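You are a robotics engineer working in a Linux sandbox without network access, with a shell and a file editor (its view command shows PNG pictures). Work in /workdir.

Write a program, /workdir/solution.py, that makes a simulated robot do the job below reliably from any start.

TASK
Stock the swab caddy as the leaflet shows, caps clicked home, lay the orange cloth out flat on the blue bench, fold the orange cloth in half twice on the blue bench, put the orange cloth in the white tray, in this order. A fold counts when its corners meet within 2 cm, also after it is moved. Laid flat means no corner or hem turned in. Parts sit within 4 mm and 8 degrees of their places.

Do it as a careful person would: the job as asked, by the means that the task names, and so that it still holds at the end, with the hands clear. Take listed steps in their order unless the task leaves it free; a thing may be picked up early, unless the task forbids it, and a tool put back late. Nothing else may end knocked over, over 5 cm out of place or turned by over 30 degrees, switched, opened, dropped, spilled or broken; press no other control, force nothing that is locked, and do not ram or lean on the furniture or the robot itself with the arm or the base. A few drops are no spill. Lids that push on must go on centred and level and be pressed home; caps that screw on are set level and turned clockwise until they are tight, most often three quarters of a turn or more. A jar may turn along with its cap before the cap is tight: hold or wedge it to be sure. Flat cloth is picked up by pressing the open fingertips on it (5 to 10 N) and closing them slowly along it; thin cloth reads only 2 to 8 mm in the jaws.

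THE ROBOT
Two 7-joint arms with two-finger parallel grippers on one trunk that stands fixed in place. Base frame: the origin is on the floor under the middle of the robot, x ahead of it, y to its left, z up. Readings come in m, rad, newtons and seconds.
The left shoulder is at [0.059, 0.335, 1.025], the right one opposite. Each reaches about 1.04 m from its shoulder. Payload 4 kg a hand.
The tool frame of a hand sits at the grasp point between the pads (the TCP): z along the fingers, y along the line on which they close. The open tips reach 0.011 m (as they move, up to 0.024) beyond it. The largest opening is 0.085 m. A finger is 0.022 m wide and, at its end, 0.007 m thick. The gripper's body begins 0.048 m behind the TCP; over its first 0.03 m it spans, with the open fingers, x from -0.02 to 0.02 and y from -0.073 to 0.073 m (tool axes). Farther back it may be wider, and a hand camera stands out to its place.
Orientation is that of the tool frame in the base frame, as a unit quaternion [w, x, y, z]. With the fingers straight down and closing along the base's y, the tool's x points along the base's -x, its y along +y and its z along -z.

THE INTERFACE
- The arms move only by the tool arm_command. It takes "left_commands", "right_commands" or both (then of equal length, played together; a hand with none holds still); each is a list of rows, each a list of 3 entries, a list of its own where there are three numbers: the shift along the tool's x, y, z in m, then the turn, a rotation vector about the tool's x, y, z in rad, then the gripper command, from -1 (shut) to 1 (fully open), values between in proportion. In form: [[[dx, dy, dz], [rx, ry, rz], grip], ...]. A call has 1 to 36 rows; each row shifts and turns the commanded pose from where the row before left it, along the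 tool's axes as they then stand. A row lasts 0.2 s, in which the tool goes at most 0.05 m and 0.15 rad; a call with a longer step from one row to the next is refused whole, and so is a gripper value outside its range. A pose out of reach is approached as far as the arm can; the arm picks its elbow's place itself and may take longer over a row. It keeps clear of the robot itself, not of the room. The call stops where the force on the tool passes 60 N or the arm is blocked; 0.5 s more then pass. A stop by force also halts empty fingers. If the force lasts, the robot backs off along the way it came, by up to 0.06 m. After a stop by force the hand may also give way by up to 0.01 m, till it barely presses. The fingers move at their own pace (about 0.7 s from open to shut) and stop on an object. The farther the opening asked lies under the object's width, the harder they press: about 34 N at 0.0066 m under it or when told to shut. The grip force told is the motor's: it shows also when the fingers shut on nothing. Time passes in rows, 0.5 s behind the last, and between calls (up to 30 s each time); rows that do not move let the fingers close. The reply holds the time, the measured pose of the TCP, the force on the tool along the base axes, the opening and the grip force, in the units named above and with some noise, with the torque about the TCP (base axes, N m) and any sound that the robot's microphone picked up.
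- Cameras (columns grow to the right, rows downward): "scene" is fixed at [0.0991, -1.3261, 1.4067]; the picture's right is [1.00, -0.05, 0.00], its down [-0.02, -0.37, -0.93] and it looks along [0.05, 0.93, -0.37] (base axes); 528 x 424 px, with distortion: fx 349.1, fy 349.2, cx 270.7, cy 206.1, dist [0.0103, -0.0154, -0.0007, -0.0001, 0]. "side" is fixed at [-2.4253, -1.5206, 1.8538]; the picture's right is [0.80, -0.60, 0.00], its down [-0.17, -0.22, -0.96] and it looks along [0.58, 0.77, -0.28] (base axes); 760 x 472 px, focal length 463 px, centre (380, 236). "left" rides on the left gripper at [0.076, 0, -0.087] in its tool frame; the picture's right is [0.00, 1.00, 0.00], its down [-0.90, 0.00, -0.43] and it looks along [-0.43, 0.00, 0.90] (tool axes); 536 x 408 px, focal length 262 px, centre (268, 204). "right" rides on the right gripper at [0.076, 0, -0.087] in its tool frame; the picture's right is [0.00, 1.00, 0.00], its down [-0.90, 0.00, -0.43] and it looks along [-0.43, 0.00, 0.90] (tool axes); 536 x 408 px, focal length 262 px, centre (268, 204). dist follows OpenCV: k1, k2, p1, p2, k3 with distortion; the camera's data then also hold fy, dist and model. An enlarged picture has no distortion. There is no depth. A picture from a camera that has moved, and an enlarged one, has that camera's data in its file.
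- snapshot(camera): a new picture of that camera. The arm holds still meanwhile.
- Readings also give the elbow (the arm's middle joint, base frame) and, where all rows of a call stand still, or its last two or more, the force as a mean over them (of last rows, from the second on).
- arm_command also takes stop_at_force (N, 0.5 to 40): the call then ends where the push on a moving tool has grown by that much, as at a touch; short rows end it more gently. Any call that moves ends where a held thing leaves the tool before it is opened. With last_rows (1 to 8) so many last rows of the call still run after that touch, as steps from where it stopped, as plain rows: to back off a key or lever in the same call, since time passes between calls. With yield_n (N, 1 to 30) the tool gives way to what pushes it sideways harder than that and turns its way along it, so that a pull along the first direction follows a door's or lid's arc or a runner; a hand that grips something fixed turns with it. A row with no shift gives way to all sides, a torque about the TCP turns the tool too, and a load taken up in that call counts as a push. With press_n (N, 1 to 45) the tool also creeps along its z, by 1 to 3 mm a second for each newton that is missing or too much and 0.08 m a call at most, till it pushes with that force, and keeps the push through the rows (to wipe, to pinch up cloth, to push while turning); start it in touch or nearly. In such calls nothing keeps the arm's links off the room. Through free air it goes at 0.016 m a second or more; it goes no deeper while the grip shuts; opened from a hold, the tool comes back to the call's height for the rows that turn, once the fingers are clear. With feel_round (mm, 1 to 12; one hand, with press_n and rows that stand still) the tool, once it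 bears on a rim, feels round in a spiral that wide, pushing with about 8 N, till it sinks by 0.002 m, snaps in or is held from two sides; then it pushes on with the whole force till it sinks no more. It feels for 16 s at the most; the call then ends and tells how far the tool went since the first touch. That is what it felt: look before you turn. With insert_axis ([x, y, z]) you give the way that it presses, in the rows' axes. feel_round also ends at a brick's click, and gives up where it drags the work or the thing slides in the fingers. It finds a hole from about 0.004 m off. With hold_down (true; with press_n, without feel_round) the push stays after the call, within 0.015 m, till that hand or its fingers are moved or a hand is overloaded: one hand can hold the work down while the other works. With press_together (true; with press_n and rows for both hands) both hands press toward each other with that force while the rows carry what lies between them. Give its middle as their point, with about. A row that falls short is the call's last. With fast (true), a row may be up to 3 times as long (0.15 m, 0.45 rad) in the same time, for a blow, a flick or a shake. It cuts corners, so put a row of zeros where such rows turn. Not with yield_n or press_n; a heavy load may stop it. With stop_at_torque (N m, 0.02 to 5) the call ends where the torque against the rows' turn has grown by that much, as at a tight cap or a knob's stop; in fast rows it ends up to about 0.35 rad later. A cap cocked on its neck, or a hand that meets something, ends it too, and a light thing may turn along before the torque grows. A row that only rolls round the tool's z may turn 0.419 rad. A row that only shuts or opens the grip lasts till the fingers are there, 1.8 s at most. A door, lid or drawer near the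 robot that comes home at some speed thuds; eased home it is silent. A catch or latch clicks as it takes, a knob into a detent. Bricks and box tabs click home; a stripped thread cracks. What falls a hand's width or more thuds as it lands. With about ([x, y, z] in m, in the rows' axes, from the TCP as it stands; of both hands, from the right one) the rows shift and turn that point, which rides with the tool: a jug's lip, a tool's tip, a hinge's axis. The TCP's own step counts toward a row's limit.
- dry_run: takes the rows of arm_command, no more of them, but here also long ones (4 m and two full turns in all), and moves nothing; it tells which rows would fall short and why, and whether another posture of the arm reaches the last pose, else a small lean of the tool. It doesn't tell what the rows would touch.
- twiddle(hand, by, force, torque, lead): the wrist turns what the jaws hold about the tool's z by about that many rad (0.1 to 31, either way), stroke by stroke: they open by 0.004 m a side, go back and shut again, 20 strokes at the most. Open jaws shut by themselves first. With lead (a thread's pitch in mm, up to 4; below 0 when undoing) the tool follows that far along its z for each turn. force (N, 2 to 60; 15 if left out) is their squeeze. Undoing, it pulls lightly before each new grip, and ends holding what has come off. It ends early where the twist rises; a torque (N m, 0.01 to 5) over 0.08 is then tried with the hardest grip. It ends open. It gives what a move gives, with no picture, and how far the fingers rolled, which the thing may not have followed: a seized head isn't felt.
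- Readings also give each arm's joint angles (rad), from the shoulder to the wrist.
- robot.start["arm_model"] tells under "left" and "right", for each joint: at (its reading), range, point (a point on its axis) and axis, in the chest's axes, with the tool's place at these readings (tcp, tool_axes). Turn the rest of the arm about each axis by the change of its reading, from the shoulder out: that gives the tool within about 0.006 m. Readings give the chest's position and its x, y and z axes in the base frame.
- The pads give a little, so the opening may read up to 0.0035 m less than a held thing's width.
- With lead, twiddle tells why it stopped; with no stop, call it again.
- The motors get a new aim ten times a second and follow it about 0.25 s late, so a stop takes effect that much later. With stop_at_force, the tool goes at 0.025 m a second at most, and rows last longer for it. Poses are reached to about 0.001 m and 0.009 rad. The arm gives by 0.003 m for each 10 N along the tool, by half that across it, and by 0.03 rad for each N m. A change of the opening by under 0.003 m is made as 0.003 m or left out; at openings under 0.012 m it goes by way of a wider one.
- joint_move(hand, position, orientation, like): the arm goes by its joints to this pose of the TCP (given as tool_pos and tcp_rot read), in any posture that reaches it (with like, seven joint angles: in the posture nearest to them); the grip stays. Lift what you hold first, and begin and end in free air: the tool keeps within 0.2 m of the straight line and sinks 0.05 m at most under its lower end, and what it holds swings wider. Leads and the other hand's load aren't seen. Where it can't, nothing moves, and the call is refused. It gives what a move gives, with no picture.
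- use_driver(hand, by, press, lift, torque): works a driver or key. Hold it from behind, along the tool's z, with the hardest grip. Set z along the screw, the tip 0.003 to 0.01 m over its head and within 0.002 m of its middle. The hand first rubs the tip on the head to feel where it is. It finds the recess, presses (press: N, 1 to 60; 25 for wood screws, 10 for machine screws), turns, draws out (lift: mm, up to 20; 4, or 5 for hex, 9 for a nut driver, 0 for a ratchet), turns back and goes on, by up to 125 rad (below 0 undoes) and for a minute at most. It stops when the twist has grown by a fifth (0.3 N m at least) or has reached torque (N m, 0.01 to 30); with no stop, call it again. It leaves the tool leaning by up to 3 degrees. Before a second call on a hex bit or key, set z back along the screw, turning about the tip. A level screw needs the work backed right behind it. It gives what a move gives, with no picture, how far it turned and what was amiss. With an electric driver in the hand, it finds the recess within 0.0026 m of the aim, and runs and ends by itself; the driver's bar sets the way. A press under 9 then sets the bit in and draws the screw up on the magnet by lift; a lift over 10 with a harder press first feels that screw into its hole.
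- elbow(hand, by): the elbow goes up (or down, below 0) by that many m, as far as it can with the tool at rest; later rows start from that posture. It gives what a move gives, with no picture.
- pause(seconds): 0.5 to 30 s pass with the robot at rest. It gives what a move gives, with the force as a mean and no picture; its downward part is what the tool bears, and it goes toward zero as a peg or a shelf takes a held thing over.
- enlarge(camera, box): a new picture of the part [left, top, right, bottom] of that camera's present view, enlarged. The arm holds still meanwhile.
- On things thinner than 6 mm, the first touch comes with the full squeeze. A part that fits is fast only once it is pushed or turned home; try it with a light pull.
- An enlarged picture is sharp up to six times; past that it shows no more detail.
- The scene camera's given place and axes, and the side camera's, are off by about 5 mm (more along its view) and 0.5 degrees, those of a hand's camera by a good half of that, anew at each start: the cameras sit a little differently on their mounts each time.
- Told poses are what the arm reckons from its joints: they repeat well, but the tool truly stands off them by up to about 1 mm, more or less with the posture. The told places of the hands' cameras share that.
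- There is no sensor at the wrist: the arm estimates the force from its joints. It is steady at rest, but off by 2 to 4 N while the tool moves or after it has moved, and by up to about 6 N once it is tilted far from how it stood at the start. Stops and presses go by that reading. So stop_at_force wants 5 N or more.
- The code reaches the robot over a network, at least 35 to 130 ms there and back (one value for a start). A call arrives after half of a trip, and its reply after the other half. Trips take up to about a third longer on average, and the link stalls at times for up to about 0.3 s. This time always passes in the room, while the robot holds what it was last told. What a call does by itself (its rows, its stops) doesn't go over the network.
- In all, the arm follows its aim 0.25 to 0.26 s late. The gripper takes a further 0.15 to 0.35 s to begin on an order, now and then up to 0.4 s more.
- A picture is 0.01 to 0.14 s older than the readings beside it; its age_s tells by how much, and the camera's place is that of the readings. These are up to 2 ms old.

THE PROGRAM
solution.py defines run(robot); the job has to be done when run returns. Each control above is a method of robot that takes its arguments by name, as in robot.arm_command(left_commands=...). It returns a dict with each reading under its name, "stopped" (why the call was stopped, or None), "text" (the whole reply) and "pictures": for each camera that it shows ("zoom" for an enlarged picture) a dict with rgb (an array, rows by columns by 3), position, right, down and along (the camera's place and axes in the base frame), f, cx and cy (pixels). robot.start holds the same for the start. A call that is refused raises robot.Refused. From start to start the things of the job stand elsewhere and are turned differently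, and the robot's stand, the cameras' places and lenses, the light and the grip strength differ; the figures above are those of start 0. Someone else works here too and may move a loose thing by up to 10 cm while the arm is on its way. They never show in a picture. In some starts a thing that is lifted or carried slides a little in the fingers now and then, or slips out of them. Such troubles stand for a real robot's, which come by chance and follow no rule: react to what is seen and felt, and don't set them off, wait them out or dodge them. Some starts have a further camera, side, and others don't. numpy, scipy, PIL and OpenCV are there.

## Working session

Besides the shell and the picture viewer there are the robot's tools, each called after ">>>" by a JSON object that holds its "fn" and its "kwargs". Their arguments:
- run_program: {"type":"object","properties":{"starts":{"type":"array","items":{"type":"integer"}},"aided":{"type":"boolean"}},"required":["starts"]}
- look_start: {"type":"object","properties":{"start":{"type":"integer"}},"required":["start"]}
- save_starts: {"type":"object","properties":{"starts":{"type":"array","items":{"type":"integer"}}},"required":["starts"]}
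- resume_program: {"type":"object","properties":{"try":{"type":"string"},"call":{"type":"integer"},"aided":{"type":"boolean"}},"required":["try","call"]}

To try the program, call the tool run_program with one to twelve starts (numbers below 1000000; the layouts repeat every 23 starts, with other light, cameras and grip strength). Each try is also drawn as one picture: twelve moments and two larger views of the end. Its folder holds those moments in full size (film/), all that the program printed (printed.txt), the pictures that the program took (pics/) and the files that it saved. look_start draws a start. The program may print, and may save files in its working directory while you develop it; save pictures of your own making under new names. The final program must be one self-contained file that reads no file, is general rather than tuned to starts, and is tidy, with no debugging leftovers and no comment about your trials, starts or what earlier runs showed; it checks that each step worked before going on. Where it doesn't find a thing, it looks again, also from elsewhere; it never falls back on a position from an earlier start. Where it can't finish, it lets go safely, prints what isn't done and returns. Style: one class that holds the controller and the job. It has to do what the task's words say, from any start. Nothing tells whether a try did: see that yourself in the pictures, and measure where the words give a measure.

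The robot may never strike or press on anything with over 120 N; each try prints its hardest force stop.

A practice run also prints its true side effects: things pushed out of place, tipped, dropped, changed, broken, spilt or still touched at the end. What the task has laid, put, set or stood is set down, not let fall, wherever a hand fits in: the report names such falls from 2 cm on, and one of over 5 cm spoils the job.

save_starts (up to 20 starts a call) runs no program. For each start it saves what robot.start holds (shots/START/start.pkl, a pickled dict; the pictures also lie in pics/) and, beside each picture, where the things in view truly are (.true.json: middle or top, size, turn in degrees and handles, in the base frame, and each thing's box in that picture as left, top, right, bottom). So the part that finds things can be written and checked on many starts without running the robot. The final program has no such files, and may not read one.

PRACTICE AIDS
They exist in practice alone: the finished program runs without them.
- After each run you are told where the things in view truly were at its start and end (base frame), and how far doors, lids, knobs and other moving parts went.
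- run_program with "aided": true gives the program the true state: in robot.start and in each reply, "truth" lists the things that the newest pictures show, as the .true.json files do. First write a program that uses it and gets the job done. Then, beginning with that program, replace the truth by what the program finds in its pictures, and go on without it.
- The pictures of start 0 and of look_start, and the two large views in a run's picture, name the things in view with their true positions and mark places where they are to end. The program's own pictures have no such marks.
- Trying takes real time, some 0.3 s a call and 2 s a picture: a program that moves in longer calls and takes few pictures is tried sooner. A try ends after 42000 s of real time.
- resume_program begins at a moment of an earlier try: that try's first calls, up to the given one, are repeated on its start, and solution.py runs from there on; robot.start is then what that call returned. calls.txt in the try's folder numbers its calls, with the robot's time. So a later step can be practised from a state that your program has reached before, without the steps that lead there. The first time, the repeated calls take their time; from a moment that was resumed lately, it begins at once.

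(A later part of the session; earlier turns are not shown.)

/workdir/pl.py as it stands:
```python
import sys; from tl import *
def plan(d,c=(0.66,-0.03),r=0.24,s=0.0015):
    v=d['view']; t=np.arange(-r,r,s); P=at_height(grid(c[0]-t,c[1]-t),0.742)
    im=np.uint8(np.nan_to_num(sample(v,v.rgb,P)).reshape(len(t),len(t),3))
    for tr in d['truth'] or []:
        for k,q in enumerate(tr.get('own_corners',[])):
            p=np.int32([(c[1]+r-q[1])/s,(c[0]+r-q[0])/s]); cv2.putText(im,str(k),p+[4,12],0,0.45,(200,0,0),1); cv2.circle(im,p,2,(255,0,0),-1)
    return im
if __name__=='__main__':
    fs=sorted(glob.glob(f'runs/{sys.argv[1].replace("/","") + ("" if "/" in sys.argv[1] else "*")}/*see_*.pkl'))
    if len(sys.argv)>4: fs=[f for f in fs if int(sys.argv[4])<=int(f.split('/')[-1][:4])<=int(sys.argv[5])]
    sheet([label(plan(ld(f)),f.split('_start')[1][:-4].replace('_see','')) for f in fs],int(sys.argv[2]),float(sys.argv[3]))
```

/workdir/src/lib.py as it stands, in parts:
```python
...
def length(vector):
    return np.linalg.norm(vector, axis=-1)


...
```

```bash
cd /workdir; python3 pl.py 062_start2/ 8 0.5; ls runs/062_start2/*see_* | wc -l; sed -i 's#runs/{sys.argv\[1\]}\*/#runs/{sys.argv[1].replace("/","") + ("" if "/" in sys.argv[1] else "*")}/#' pl.py; tail -4 pl.py
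```

```text
23
if __name__=='__main__':
    fs=sorted(glob.glob(f'runs/{sys.argv[1].replace("/","") + ("" if "/" in sys.argv[1] else "*")}/*see_*.pkl'))
    if len(sys.argv)>4: fs=[f for f in fs if int(sys.argv[4])<=int(f.split('/')[-1][:4])<=int(sys.argv[5])]
    sheet([label(plan(ld(f)),f.split('_start')[1][:-4].replace('_see','')) for f in fs],int(sys.argv[2]),float(sys.argv[3]))Traceback (most recent call last):
  File "/workdir/pl.py", line 12, in <module>
    sheet([label(plan(ld(f)),f.split('_start')[1][:-4].replace('_see','')) for f in fs],int(sys.argv[2]),float(sys.argv[3]))
    ~~~~~^^^^^^^^^^^^^^^^^^^^^^^^^^^^^^^^^^^^^^^^^^^^^^^^^^^^^^^^^^^^^^^^^^^^^^^^^^^^^^^^^^^^^^^^^^^^^^^^^^^^^^^^^^^^^^^^^^^
  File "/workdir/tl.py", line 7, in sheet
    h=max(i.shape[0] for i in ims); w=max(i.shape[1] for i in ims); ims=[np.pad(i,((0,h-i.shape[0]),(0,w-i.shape[1]),(0,0))) for i in ims]
ValueError: max() iterable argument is empty
```

```bash
cd /workdir; python3 pl.py 062_start2/ 8 0.6; cp v/m.png v/a.png; python3 pl.py 062_start5/ 10 0.45
```

```text
(no output)
```

View /workdir/v/a.png

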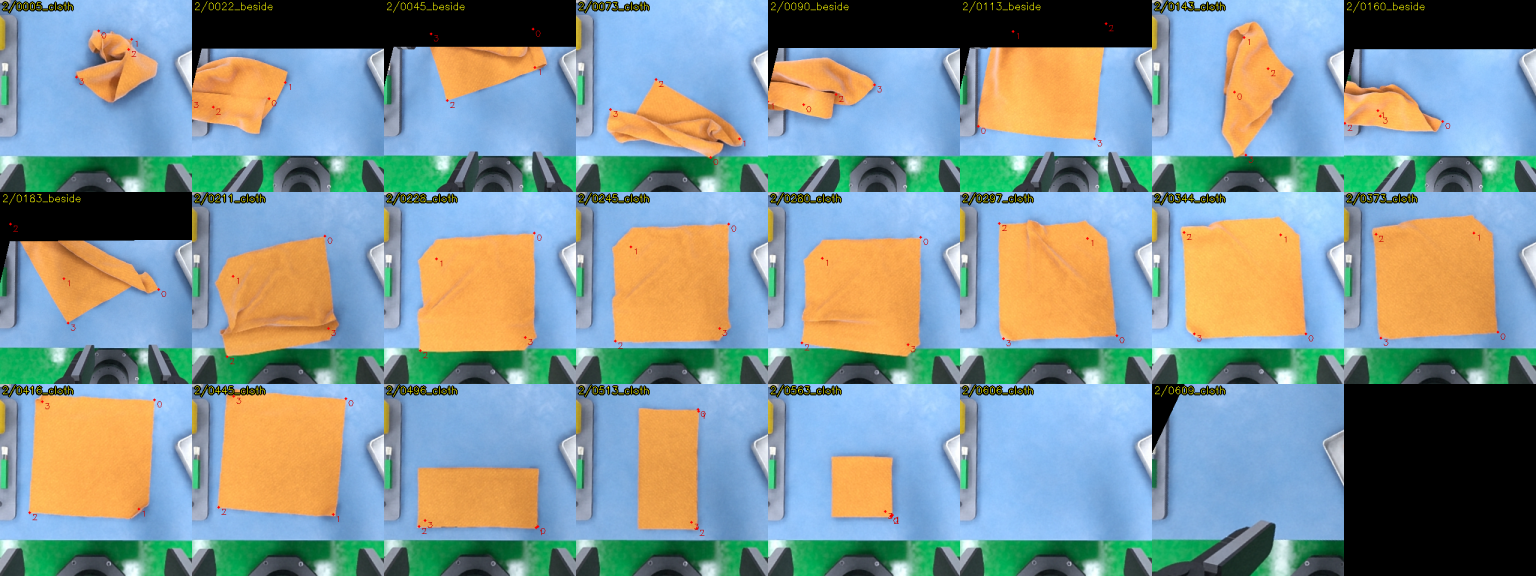

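View /workdir/v/m.png

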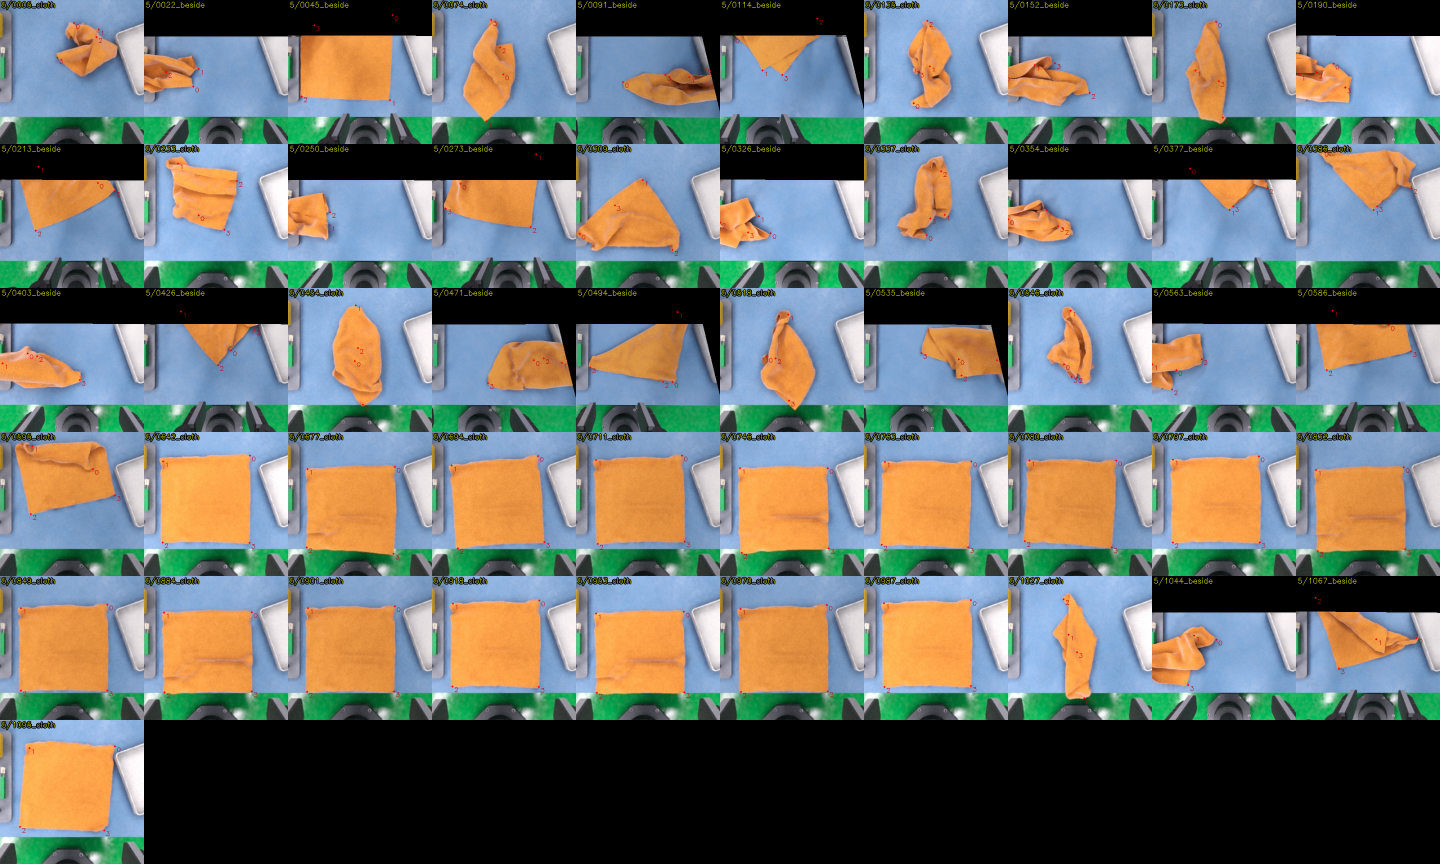

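```bash
cd /workdir; cat > s.sh <<'EOF'
#!/bin/bash
# s.sh RUN [starts...]: one line per look
for d in runs/$1*; do echo "== ${d#runs/}"; grep -hE "SHORT|STOP|TRUE seen|PAIRS|Error|NOTE (Set|area)|^> (lay|fold|smo|put_a)|^  > (open_up|hang)|Unfinished:" $d/log.txt | grep -v "stop_at_force" | sed -E 's/^ +//; s/  +/ /g; s/front.*//; s/TRUE seen //; s/NOTE //; s/<\([0-9]+, 2\)>//; s/hang \[.*/hang/; s/^(#[0-9]+) .*(SHORT|STOP)/\1 \2/; s/\. / /g; s/\.\]/]/g; s/> //; s/area [0-9.]+ sides //; s/lay_flat//' | if [ -z "$FULL" ]; then sed -E 's/^\[\[.*\]\] open/[[/'; else cat; fi | cut -c1-100 | awk '{ if ($0 ~ /^\[\[/) printf "\n%s", $0; else if (length($0)>1) printf " | %s", $0 }' | sed 's/^\[\[ //'; echo; done
EOF
chmod +x s.sh; ./s.sh 062_start12; ./s.sh 062_start22; python3 pl.py 062_start12/ 12 0.38; grep -nE "F\[[^]]*(-?[1-9][0-9]\.[0-9])" runs/062_start2/log.txt | grep -v press_n | cut -c1-150 | sed -E 's/  +/ /g' | head
```

```text
== 062_start12

0.24 top 58  | [113 159 198 143] gaps [ 1 4 21 22]  | open_up  | Setback the cloth slipped | #64 STOP stopped (right hand): the held thing left the tool; the commanded pose 
0.29 top 47  | [150 179 107 259] gaps [34 33 10 0]  | open_up  | Setback the corner was not pinched
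0.36 top 47  | [160 227 188 221] gaps [17 2 42 4]  | open_up 
0.75 top 22  | [293 295 260 210] gaps [ 8 18 12 7] 
0.76 top 20  | [290 252 230 291] gaps [10 11 13 6]  | hang | Setback the cloth's corner is not where it should be
0.75 top 17  | [298 248 229 274] gaps [11 11 8 2]  | open_up  | Setback a hand did not get to its place | #304 STOP stopped in row 26 (left hand): the arm was blocked; the commanded pose 
0.47 top 39  | [213 158 297 213] gaps [20 3 32 4]  | open_up  | #324 STOP stopped in row 18 (right hand): the held thing left the tool; the comm  | Setback the cloth slipped
0.22 top 73  | [142 163 140 139] gaps [24 15 29 4]  | open_up 
0.51 top 46  | [270 191 298 181] gaps [ 4 30 8 39]  | open_up  | Setback the corner was not pinched
0.32 top 54  | [184 179 156 247] gaps [ 9 37 2 12]  | open_up  | Setback the corner was not pinched | #493 STOP stopped in row 5 (right hand): the held thing left the tool; the comma 
0.27 top 46  | [177 174 130 243] gaps [10 38 9 31]  | open_up  | Setback the corner cannot be reached
0.28 top 60  | [117 265 133 157] gaps [ 7 6 28 18]  | open_up  | Setback the corner cannot be reached
0.29 top 55  | [148 185 115 232] gaps [17 10 9 16]  | open_up 
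0.86 top 27  | [266 291 302 255] gaps [ 4 4 36 8]  | hang
0.83 top 29  | [262 283 267 270] gaps [ 9 2 19 3]  | hang
0.85 top 30  | [265 286 265 284] gaps [ 4 21 3 3] 
0.83 top 30  | [270 267 285 264] gaps [ 4 4 21 5]  | hang
0.86 top 27  | [290 264 299 270] gaps [ 4 3 20 4]  | hang
0.87 top 26  | [289 263 300 268] gaps [ 4 2 18 6]  | open_up 
0.88 top 30  | [276 288 295 257] gaps [11 12 7 11] 
0.92 top 25  | [271 262 294 301] gaps [17 2 12 9] 
0.93 top 15  | [288 293 279 287] gaps [ 6 15 8 10]  | hang
0.96 top 14  | [282 298 302 286] gaps [ 1 5 7 17]  | smooth  | Setback the cloth has moved
0.96 top 14  | [282 298 302 286] gaps [ 1 5 8 18]  | smooth  | Setback the cloth has moved | <run_path>.Unfinished: the cloth is not folded in the tray
== 062_start22

0.22 top 61  | [ 87 157 195 154] gaps [ 1 5 20 24]  | open_up  | #56 STOP stopped in row 1 (right hand): the held thing left the tool; the comma  | Setback the cloth slipped
0.37 top 35  | [203 259 228 131] gaps [21 9 46 14]  | open_up 
0.51 top 32  | [300 264 60 258] gaps [ 4 22 2 8]  | open_up 
0.5 top 33  | [243 94 228 329] gaps [30 11 4 24]  | open_up 
0.48 top 35  | [188 154 217 314] gaps [28 36 14 6]  | open_up  | #324 STOP stopped in row 1 (right hand): the held thing left the tool; the comma  | Setback the cloth slipped
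0.39 top 35  | [125 177 191 331] gaps [21 18 11 31]  | open_up  | #389 STOP stopped in row 9 (right hand): the held thing left the tool; the comma  | Setback the cloth slipped
0.34 top 41  | [114 298 139 206] gaps [12 23 27 5]  | open_up  | Setback a hand did not get to its place | #453 STOP stopped in row 26 (left hand): the arm was blocked; the commanded pose 
0.39 top 40  | [210 158 263 143] gaps [ 4 6 1 24]  | open_up  | Setback the corner cannot be reached
0.25 top 50  | [138 223 119 209] gaps [39 10 17 9]  | open_up  | Setback the corner cannot be reached
0.24 top 57  | [105 221 51 246] gaps [ 9 16 4 24]  | open_up  | #567 STOP stopped in row 15 (right hand): the held thing left the tool; the comm  | Setback the cloth slipped
0.3 top 41  | [164 293 88 187] gaps [14 20 25 2]  | open_up  | Setback the corner cannot be reached
0.32 top 46  | [116 334 210 133] gaps [15 35 40 12]  | open_up  | #656 STOP stopped in row 2 (right hand): the arm was blocked; the commanded pose  | Setback a hand did not get to its place
0.56 top 40  | [250 225 261 188] gaps [12 16 8 4]  | open_up  | #716 STOP stopped in row 1 (left hand): the held thing left the tool; the comman  | Setback the cloth slipped
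0.33 top 41  | [ 99 345 126 226] gaps [21 1 24 25]  | open_up 
0.54 top 40  | [319 123 288 238] gaps [24 22 5 17]  | open_up  | Setback the corner cannot be reached
0.54 top 40  | [318 126 287 237] gaps [24 21 3 16]  | open_up  | Setback a hand did not get to its place | #846 STOP stopped in row 30 (right hand): the arm was blocked; the commanded pos 
0.45 top 46  | [176 218 298 225] gaps [ 9 33 7 40]  | open_up 
0.48 top 36  | [253 49 301 278] gaps [17 5 7 33]  | open_up 
0.49 top 35  | [283 144 282 158] gaps [11 7 8 4]  | open_up 
0.39 top 46  | [243 142 378 130] gaps [ 7 66 29 5]  | open_up  | <run_path>.Unfinished: the cloth is not folded in the tray
```

View /workdir/v/m.png

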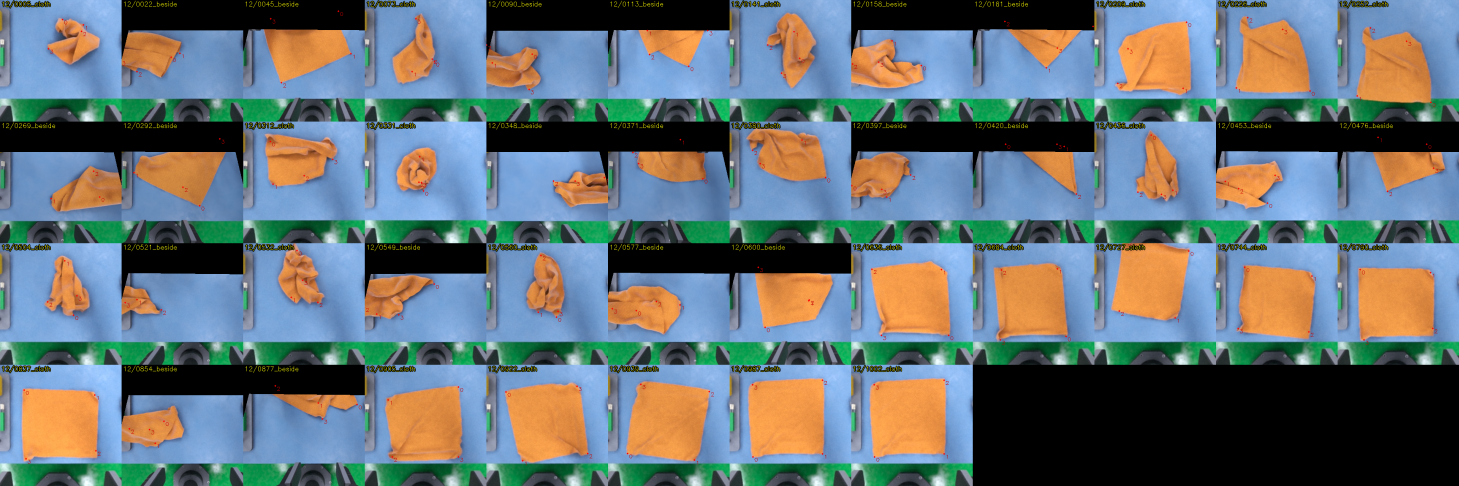

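```bash
cd /workdir && wc -l src/*.py && cat build.sh && cat x1.py && cat x_cl.py && cat src/9_end.py
```

```text
   187 src/1_geometry.py
   291 src/2_caddy.py
   165 src/3_cloth.py
   141 src/4_robot.py
   367 src/5_stock.py
   442 src/6_cloth.py
    13 src/9_end.py
    57 src/dev.py
  1606 src/lib.py
  3269 total
#!/bin/bash
# build.sh           -> clean solution.py
# build.sh dev [x.py] -> with the logging harness (and an experiment file)
cd /workdir; cat src/[0-9]*.py > src/lib.py
if [ "$1" = dev ]; then cat src/lib.py src/dev.py $2 > solution.py; else cp src/lib.py solution.py; fi
python3 -m py_compile solution.py && wc -l solution.py
def main(job):
    pretend(job,False); adopt(job); job.do_cloth()
DEV.update(main=main)
def C(job, tag='', snap=None):
    if snap: job.robot.snapshot(camera=snap)
    for t in job.robot.truth or []:
        if t['name']=='orange cloth':
            note('TRUE',tag,str(np.round(np.array(t['own_corners'])*1000-[0,0,740]).astype(int).tolist()).replace(' ',''),'open',t['lies_open'],'top',round(t['top_z']*1000-740), {k:v for k,v in t.items() if k not in ('name','centre','corners','top_z','own_corners','lies_open','box')} or '')
            return np.array(t['own_corners'])
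def adopt(job):
    for h in HANDS: job.opening[h]=job.state[h+'_opening'] if job.state[h+'_grip_force']<5 else 0.0
    job.bench=0.74
def shot(job,hand,target,radius,tag):
    _STACK.append(tag); v=job.look(hand,np.array(target),radius); _STACK.pop(); return C(job,tag)
def pairs(c,P):
    note('PAIRS',*['%.0f/%.0f'%(1000*length((c[i]-c[j])[:2]),1000*length(c[i]-c[j])) for i,j in P])
def sides(job,c,tag,ks):
    job.park(*HANDS)
    for k in ks:
        h='right' if c[k][1]<0 else 'left'; a=attitude(-40*SIDE[h],50); tg=at_height(c[k],0.75)
        job.move(h,within_reach(h,viewpoint(tg,a,0.3,130),a)); shot(job,h,tg,0.06,tag); job.park(h)
def pretend(job,stocked=True):
    job.bench=0.74; job.caddy=np.array([.81,.29,.782,0.]); job.stocked=list(LEAFLET) if stocked else []; job.holders=[(np.array([-0.21,-0.086]),0.076),(np.array([-0.21,-0.032]),0.076)]
def after_see(o,job):
    c=C(job,'seen')
    if c is not None and o is not None and has_shape(o,2): pairs(c,ALL)
    if o is not None:
        b=fit_corners(o); note('NOTE area %.3f'%(area_of(o)/0.09),'sides',np.round(1000*length(b-np.roll(b,-1,0))),'gaps',np.round([1000*length(o-q).min() for q in b]),'front %.3f lane %.3f'%(job.front,job.lane()))
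DEV.update(after_see_cloth=after_see, after_stretch=lambda r,job: note('NOTE chord',r))
DEV.update(after_see_beside=lambda o,job,h: C(job,'beside'), quiet={'splay','overview','beyond_tray','do_cloth','jaw','reach','draw','lift','note_tray','release'})
ALL=[(0,1),(2,3),(0,3),(1,2),(0,2),(1,3)]
def sc(job,tag,box=[350,165,450,265]):
    _STACK.append(tag); job.robot.enlarge(camera='scene',box=box); _STACK.pop(); return C(job,tag)

_Sb=Setback.__init__
def _sb(self,*a): note('NOTE Setback',*a); _Sb(self,*a)
Setback.__init__=_sb
    # ------------------------------------------------------------ the job

    def run(self):
        try:
            self.stock_caddy()
        except Unfinished as reason:
            print("Not done:", reason)
        self.move("left", ([0.6, 0.29, 1.04], attitude(0, 20)))
        self.look("left")


def run(robot):
    Job(robot).run()
```

```bash
cd /workdir && cat src/3_cloth.py
```

```text
# ---------------------------------------------------------------- the cloth and the tray

CLOTH_SIDE = 0.3
OUTLINE_STEP = 0.002
PINCH_OPENING = 0.036
PINCH_INSETS = (0.012, 0.017, 0.024)
PINCH_FORCE = 7
FINGER_HALF = 0.011
OVERHANG = 0.017
MARGIN = 0.025
PACKET_HOLD = 0.04
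HEM_CHORD = 0.26
EDGE_LEAN = 55
EDGE_OPENING = 0.05
TRAY_HALF = (0.11, 0.105)
TRAY_HEIGHT = 0.025


def cross(a, b):
    return a[..., 0] * b[..., 1] - a[..., 1] * b[..., 0]


def orange_mask(rgb):
    r, g, b = np.moveaxis(cv2.GaussianBlur(np.float32(rgb), (0, 0), 0.8) + 1, -1, 0)
    return (r > 1.25 * b) & (r > 80) & (g - b > 0.12 * (r - b)) & ((g - b < 0.7 * (r - b)) | (r > 245))


def outline_of(view, mask, z):
    """The outline of the mask's largest patch on this plane, anticlockwise in even steps, or None."""
    contours = cv2.findContours(cv2.morphologyEx(np.uint8(mask), cv2.MORPH_OPEN, np.ones((2, 2))),
                                cv2.RETR_EXTERNAL, cv2.CHAIN_APPROX_NONE)[0]
    contour = max(contours, key=cv2.contourArea, default=[])
    if len(contour) < 60:
        return None
    points = on_plane(view, ndimage.gaussian_filter1d(contour[:, 0] + 0.0, 1.0, axis=0, mode="wrap"), z)[:, :2]
    points = points if area_of(points) > 0 else points[::-1]
    run = np.r_[0.0, np.cumsum(length(np.roll(points, -1, 0) - points))]
    steps = np.arange(0.0, run[-1], OUTLINE_STEP)
    return np.stack([np.interp(steps, run[:-1], points[:, axis], period=run[-1]) for axis in (0, 1)], -1)


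def area_of(outline):
    return cross(outline, np.roll(outline, -1, 0)).sum() / 2


def find_corners(outline):
    """The outline's outward corners, each with its index, tip, inward direction and angle."""
    ahead, behind = (unit(np.roll(outline, -steps, 0) - outline) for steps in (10, -10))
    angles = np.degrees(np.arctan2(cross(ahead, behind), (ahead * behind).sum(1))) % 360
    corners = []
    for index in np.flatnonzero((angles == ndimage.minimum_filter1d(angles, 21, mode="wrap")) & (angles < 140)):
        edges = [np.take(outline, index + way * np.arange(4, 28), 0, mode="wrap") for way in (1, -1)]
        ways = [unit(edge[12:].mean(0) - edge[:12].mean(0)) for edge in edges]
        corners.append(SimpleNamespace(index=index, tip=outline[index], inward=unit(ways[0] + ways[1]),
                                       angle=angle_between(*ways) % 360))
    return [corner for corner in corners if corner.angle < 150]


def edge_point(outline, index):
    """A point of the outline, described as a corner of 180 degrees."""
    points = np.take(outline, index + np.arange(-7, 8), 0, mode="wrap")
    return SimpleNamespace(index=index % len(outline), tip=points[7], inward=turned(unit(points[-1] - points[0]), 90),
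                           angle=180.0)


def edge_end(outline, index, way, longest):
    """The corner or point at which the edge that runs this way from an outline point is no longer straight."""
    edge = np.take(outline, index + way * np.arange(int(longest / OUTLINE_STEP) + 20), 0, mode="wrap") - outline[index]
    count = next(count for count in range(len(edge), 0, -1)
                 if np.abs(cross(edge[:count], unit(edge[count - 1]))).max() < 0.018)
    ends = [corner for corner in find_corners(outline)
            if max(count - 35, 10) < way * (corner.index - index) % len(outline) < count]
    return min(ends, key=lambda corner: corner.angle, default=edge_point(outline, index + way * (count - 20)))


def find_sides(outline):
    """The outline's long straight sides: their ends in anticlockwise order, inward bearing and how like a hem each is."""
    vertices = cv2.approxPolyDP(np.float32(outline), 0.012, True)[:, 0]
    spans = np.roll(vertices, -1, 0) - vertices
    sides = []
    for index in np.flatnonzero(length(spans) > 0.12):
        along, inward = turned(outline - vertices[index], -bearing(spans[index])).T
        share = along / length(spans[index])
        points = outline[(np.abs(share - 0.5) < 0.42) & (np.abs(inward) < 0.02)]
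        axis = np.linalg.svd(points - points.mean(0), full_matrices=False)[2][0]
        way = axis * np.sign(axis @ spans[index])
        run = (outline[(np.abs(share - 0.5) < 0.6) & (np.abs(inward) < 0.025)] - points.mean(0)) @ way
        turns = [abs(angle_between(spans[index + step - 1], spans[(index + step) % len(spans)]) - 90) for step in (0, 1)]
        sides.append(SimpleNamespace(
            ends=points.mean(0) + np.outer([run.min(), run.max()], way), way=bearing(turned(way, 90)),
            flaw=abs(np.ptp(run) - CLOTH_SIDE) + 0.001 * np.minimum(turns, 30).sum() + 3 * cross(points, way).std()))
    return sides


def side_facing(sides, way):
    """The side whose inward bearing is nearest to this one."""
    side = max(sides, key=lambda side: heading(side.way) @ heading(way), default=None)
    if side is None or heading(side.way) @ heading(way) < 0.5:
        raise Setback("the cloth has no straight side there")
    return side


def fit_rectangle(outline):
    """The corners of the least rectangle round an outline, anticlockwise from the near left one."""
    box = np.float64(cv2.boxPoints(cv2.minAreaRect(np.float32(outline))))
    box = box if area_of(box) > 0 else box[::-1]
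    return np.roll(box, -np.argmax(box[:, 1] - box[:, 0]), 0)


def find_bench_edge(view, bench):
    """The x at which the blue top begins."""
    xs = np.arange(0.35, 0.8, 0.002)
    r, g, b = sample(view, view.rgb, at_height(grid(xs, np.linspace(-0.3, 0.3, 31)), bench)).T
    blue = ((b > 1.1 * r) & (b > g) & (b > 90)).reshape(len(xs), -1).mean(1)
    return xs[np.argmax(np.cumsum(0.3 - blue))] + 0.002


def fit_corners(outline):
    """Where the lines along the outline's four sides meet, in the order of the corners of its rectangle."""
    box = fit_rectangle(outline)
    marks = np.linspace(box, np.roll(box, -1, 0), 6)[[1, 4]]
    starts, ends = outline[length(marks[..., None, :] - outline).argmin(-1)]
    ways, before = ends - starts, np.roll(ends - starts, 1, 0)
    return starts + ways * (cross(np.roll(starts, 1, 0) - starts, before) / (cross(ways, before) + 1e-12))[:, None]


def gaps_to(outline, points):
    return length(points[..., None, :] - outline).min(-1)


def curled_corners(outline):
    """Which corners of the open cloth fall short of where its sides meet."""
    return np.flatnonzero(gaps_to(outline, fit_corners(outline)) > 0.0075)


def has_shape(outline, folds, slack=0.0):
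    """Whether the outline is that of the cloth halved so many times, with nothing turned in or sticking out."""
    corners = fit_corners(outline)
    border = np.linspace(corners, np.roll(corners, -1, 0), 12)
    halved = np.array([folds > 0, folds > 0, folds > 1, folds > 1])
    misses = np.sort(length(border[-1] - border[0])) - (CLOTH_SIDE - 0.007) / (1 + halved)
    return ((np.abs(misses) < np.where(halved, 0.009, 0.013) + slack / 3).all()
            and gaps_to(outline, border).max() < 0.014 + slack)


def find_tray(view, bench):
    """The tray's pose (x, y, height of its rim and yaw) where the picture shows it pale on blue, or None."""
    r, _, b = np.moveaxis(np.float32(view.rgb) + 1, -1, 0)
    tint = np.where(above_fingers(view) & ~orange_mask(view.rgb), r / b, np.nan)
    step, z = 0.003, bench + TRAY_HEIGHT
    xs, ys, ticks = np.arange(0.4, 1.1, step), np.arange(-0.7, 0.1, step), step * np.arange(-60, 61)
    plan = sample(view, tint, at_height(grid(xs, ys), z)).reshape(len(xs), -1)
    blue = np.nanpercentile(plan, 30)
    pale = np.float32(np.nan_to_num(2 * ramp((plan - blue) / (1 - blue), 0.35, 0.65) - 1))
    best_score, best = 0.45, None
    for yaw in np.arange(0, 180, 3):
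        beyond = (np.abs(turned(grid(ticks, ticks), -yaw)) - TRAY_HALF).max(1).reshape(len(ticks), -1)
        kernel = np.float32(-np.sign(beyond) * (np.abs(beyond) < 0.012))
        scores = cv2.filter2D(pale, -1, kernel / np.abs(kernel).sum(), borderType=cv2.BORDER_CONSTANT)
        row, column = np.unravel_index(scores.argmax(), scores.shape)
        if scores.max() > best_score:
            best_score, best = scores.max(), np.array([xs[row], ys[column], z, yaw])
    return best
```

```bash
cd /workdir && cat src/4_robot.py
```

```text
class Job:
    """The controller of both arms and the job that they do."""

    def __init__(self, robot):
        self.robot = robot
        self.state = robot.start
        self.opening = {hand: FULL_OPENING for hand in HANDS}
        self.mount = {hand: np.zeros(6) for hand in HANDS}
        self.clicked = False
        self.caddy = None
        self.grey = None
        self.bench = None
        self.loose = []
        self.holders = []
        self.stocked = []
        self.held = None
        self.tray = None
        self.front = None
        self.flipped = dict.fromkeys(HANDS, False)
        self.combings = 0

    # ------------------------------------------------------------ moving

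    def pose(self, hand):
        w, x, y, z = self.state[hand + "_tcp_rot"]
        spin, *lean = attitude_of(Rotation.from_quat([x, y, z, w]))
        return np.array(self.state[hand + "_tool_pos"]), np.r_[spin_along(heading(spin), hand, self.flipped[hand]), lean]

    def row(self, hand, shift=(0, 0, 0), turn=(0, 0, 0)):
        grip = float(np.clip(2 * self.opening[hand] / FULL_OPENING - 1, -1, 1))
        return [[float(value) for value in shift], [float(value) for value in turn], grip]

    def play(self, rows, **options):
        """Plays the rows of one or both hands; False if the call was stopped."""
        for first in range(0, len(next(iter(rows.values()))), 36):
            commands = {hand + "_commands": rows[hand][first:first + 36] for hand in rows}
            self.state = self.robot.arm_command(**commands, **options)
            self.clicked = self.clicked or "snap" in str(self.state.get("heard"))
            if self.state["stopped"]:
                return False
        return True

    def move_both(self, *stages, step=0.04, **options):
        """Moves through stages, each of which gives some hands a position and an attitude."""
        poses = {hand: self.pose(hand) for stage in stages for hand in stage}
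        rows = {hand: [] for hand in poses}
        for stage in stages:
            goals = {**poses, **stage}
            count = max(max(length(np.subtract(goals[hand][0], poses[hand][0])) / step,
                            length(goals[hand][1] - poses[hand][1]) / min(7.5, 250 * step), 1) for hand in poses)
            count = int(np.ceil(count))
            for hand in poses:
                shift = np.subtract(goals[hand][0], poses[hand][0]) / count
                turns = [rotation_of(angles) for angles in np.linspace(poses[hand][1], goals[hand][1], count + 1)]
                rows[hand] += [self.row(hand, before.inv().apply(shift), (before.inv() * after).as_rotvec())
                               for before, after in zip(turns, turns[1:])]
            poses = goals
        return self.play(rows, **options)

    def reach(self, *stages, **options):
        """Moves through stages one by one; a setback if a hand does not get there or the cloth that it holds slips."""
        holding = [hand for hand in HANDS if self.has_cloth(hand)]
        for stage in stages:
            for hand, (_, angles) in stage.items():
                if max(length(angles[1:]), length(self.pose(hand)[1][1:])) > 28:
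                    self.splay(hand)
            for _ in range(2):
                self.move_both(stage, **options)
                if not all(self.has_cloth(hand) for hand in holding):
                    raise Setback("the cloth slipped")
                if all(length(self.pose(hand)[0] - position) < 0.008 for hand, (position, _) in stage.items()):
                    break
            else:
                raise Setback("a hand did not get to its place")

    def splay(self, hand):
        """Swings the elbow outward, so that the wrist does not pass through straight as the fingers lean forward."""
        position, angles = self.pose(hand)
        line = unit(position - WRIST_BEHIND_TCP * rotation_of(angles).apply(UP) - shoulder(hand))
        arm, top = (way - (way @ line) * line for way in (self.state[hand + "_elbow"] - shoulder(hand), UP))
        drop = arm[2] - heading(ELBOW_SWING)[0] * length(arm) * length(top)
        if drop > 0.012 and SIDE[hand] * np.cross(arm, top) @ line > 0:
            self.state = self.robot.elbow(hand=hand, by=-float(drop))

    def move(self, hand, *poses, **options):
        return self.move_both(*[{hand: pose} for pose in poses], **options)

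    def shift(self, hand, offset, **options):
        position, angles = self.pose(hand)
        return self.move(hand, (position + offset, angles), **options)

    def feel(self, hand, position, angles, force=TOUCH_FORCE):
        """Moves slowly toward a pose; False if the hand met something on the way."""
        return self.move(hand, (position, angles), step=0.005, stop_at_force=force)

    def travel(self, hand, position, angles, over):
        """Goes to a pose by way of a height that clears whatever stands on the bench."""
        here, now = self.pose(hand)
        way = [within_reach(hand, at_height(point, over), turn)
               for point, turn in ((here, now), (position, angles)) if point[2] < over - 0.005]
        return self.move(hand, *way, (position, angles))

    def set_opening(self, hands, opening):
        self.opening.update({hand: opening for hand in hands})
        self.play({hand: [self.row(hand)] for hand in hands})

    def get_ready(self, hand, flipped=False):
        """Brings the hand before its shoulder, its camera ahead or, with the wrist flipped, outward."""
        x, y, z, w = rotation_of(attitude(60 * SIDE[hand] * flipped, 10, 0)).as_quat()
        self.state = self.robot.joint_move(hand=hand, position=[0.48, 0.3 * SIDE[hand], 1.02],
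                                           orientation=[float(value) for value in (w, x, y, z)],
                                           like=WRIST_FLIPPED if flipped else ELBOW_UP)
        self.flipped[hand] = flipped

    def park(self, *hands, flipped=True):
        """Takes the hands up and back before their shoulders."""
        poses = {hand: self.pose(hand) for hand in hands}
        low = {hand: within_reach(hand, at_height(position, self.bench + 0.22), angles)
               for hand, (position, angles) in poses.items() if position[2] < self.bench + 0.2}
        if low:
            self.move_both(low)
        for hand in hands:
            self.get_ready(hand, flipped)

    # ------------------------------------------------------------ looking

    def look(self, hand, target=None, radius=None):
        """A picture from the hand at rest, enlarged around the target if there is one."""
        self.state = self.robot.pause(seconds=0.5)
        if target is None:
            return view_of(self.robot.snapshot(camera=hand)["pictures"][hand], self.mount[hand])
        position, angles = self.pose(hand)
        local = rotation_of(angles).inv().apply(target - position) - CAMERA_IN_TOOL
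        c, s = heading(CAMERA_PITCH)
        depth = local @ [-s, 0, c]
        half = np.clip(262 * radius / depth, 34, 204) * np.array([536 / 408, 1])
        middle = np.clip([268, 204] + 262 * np.array([local[1], local @ [-c, 0, -s]]) / depth, half, [536, 408] - half)
        box = [int(round(value)) for value in np.r_[middle - half, middle + half]]
        return view_of(self.robot.enlarge(camera=hand, box=box)["pictures"]["zoom"], self.mount[hand])
```

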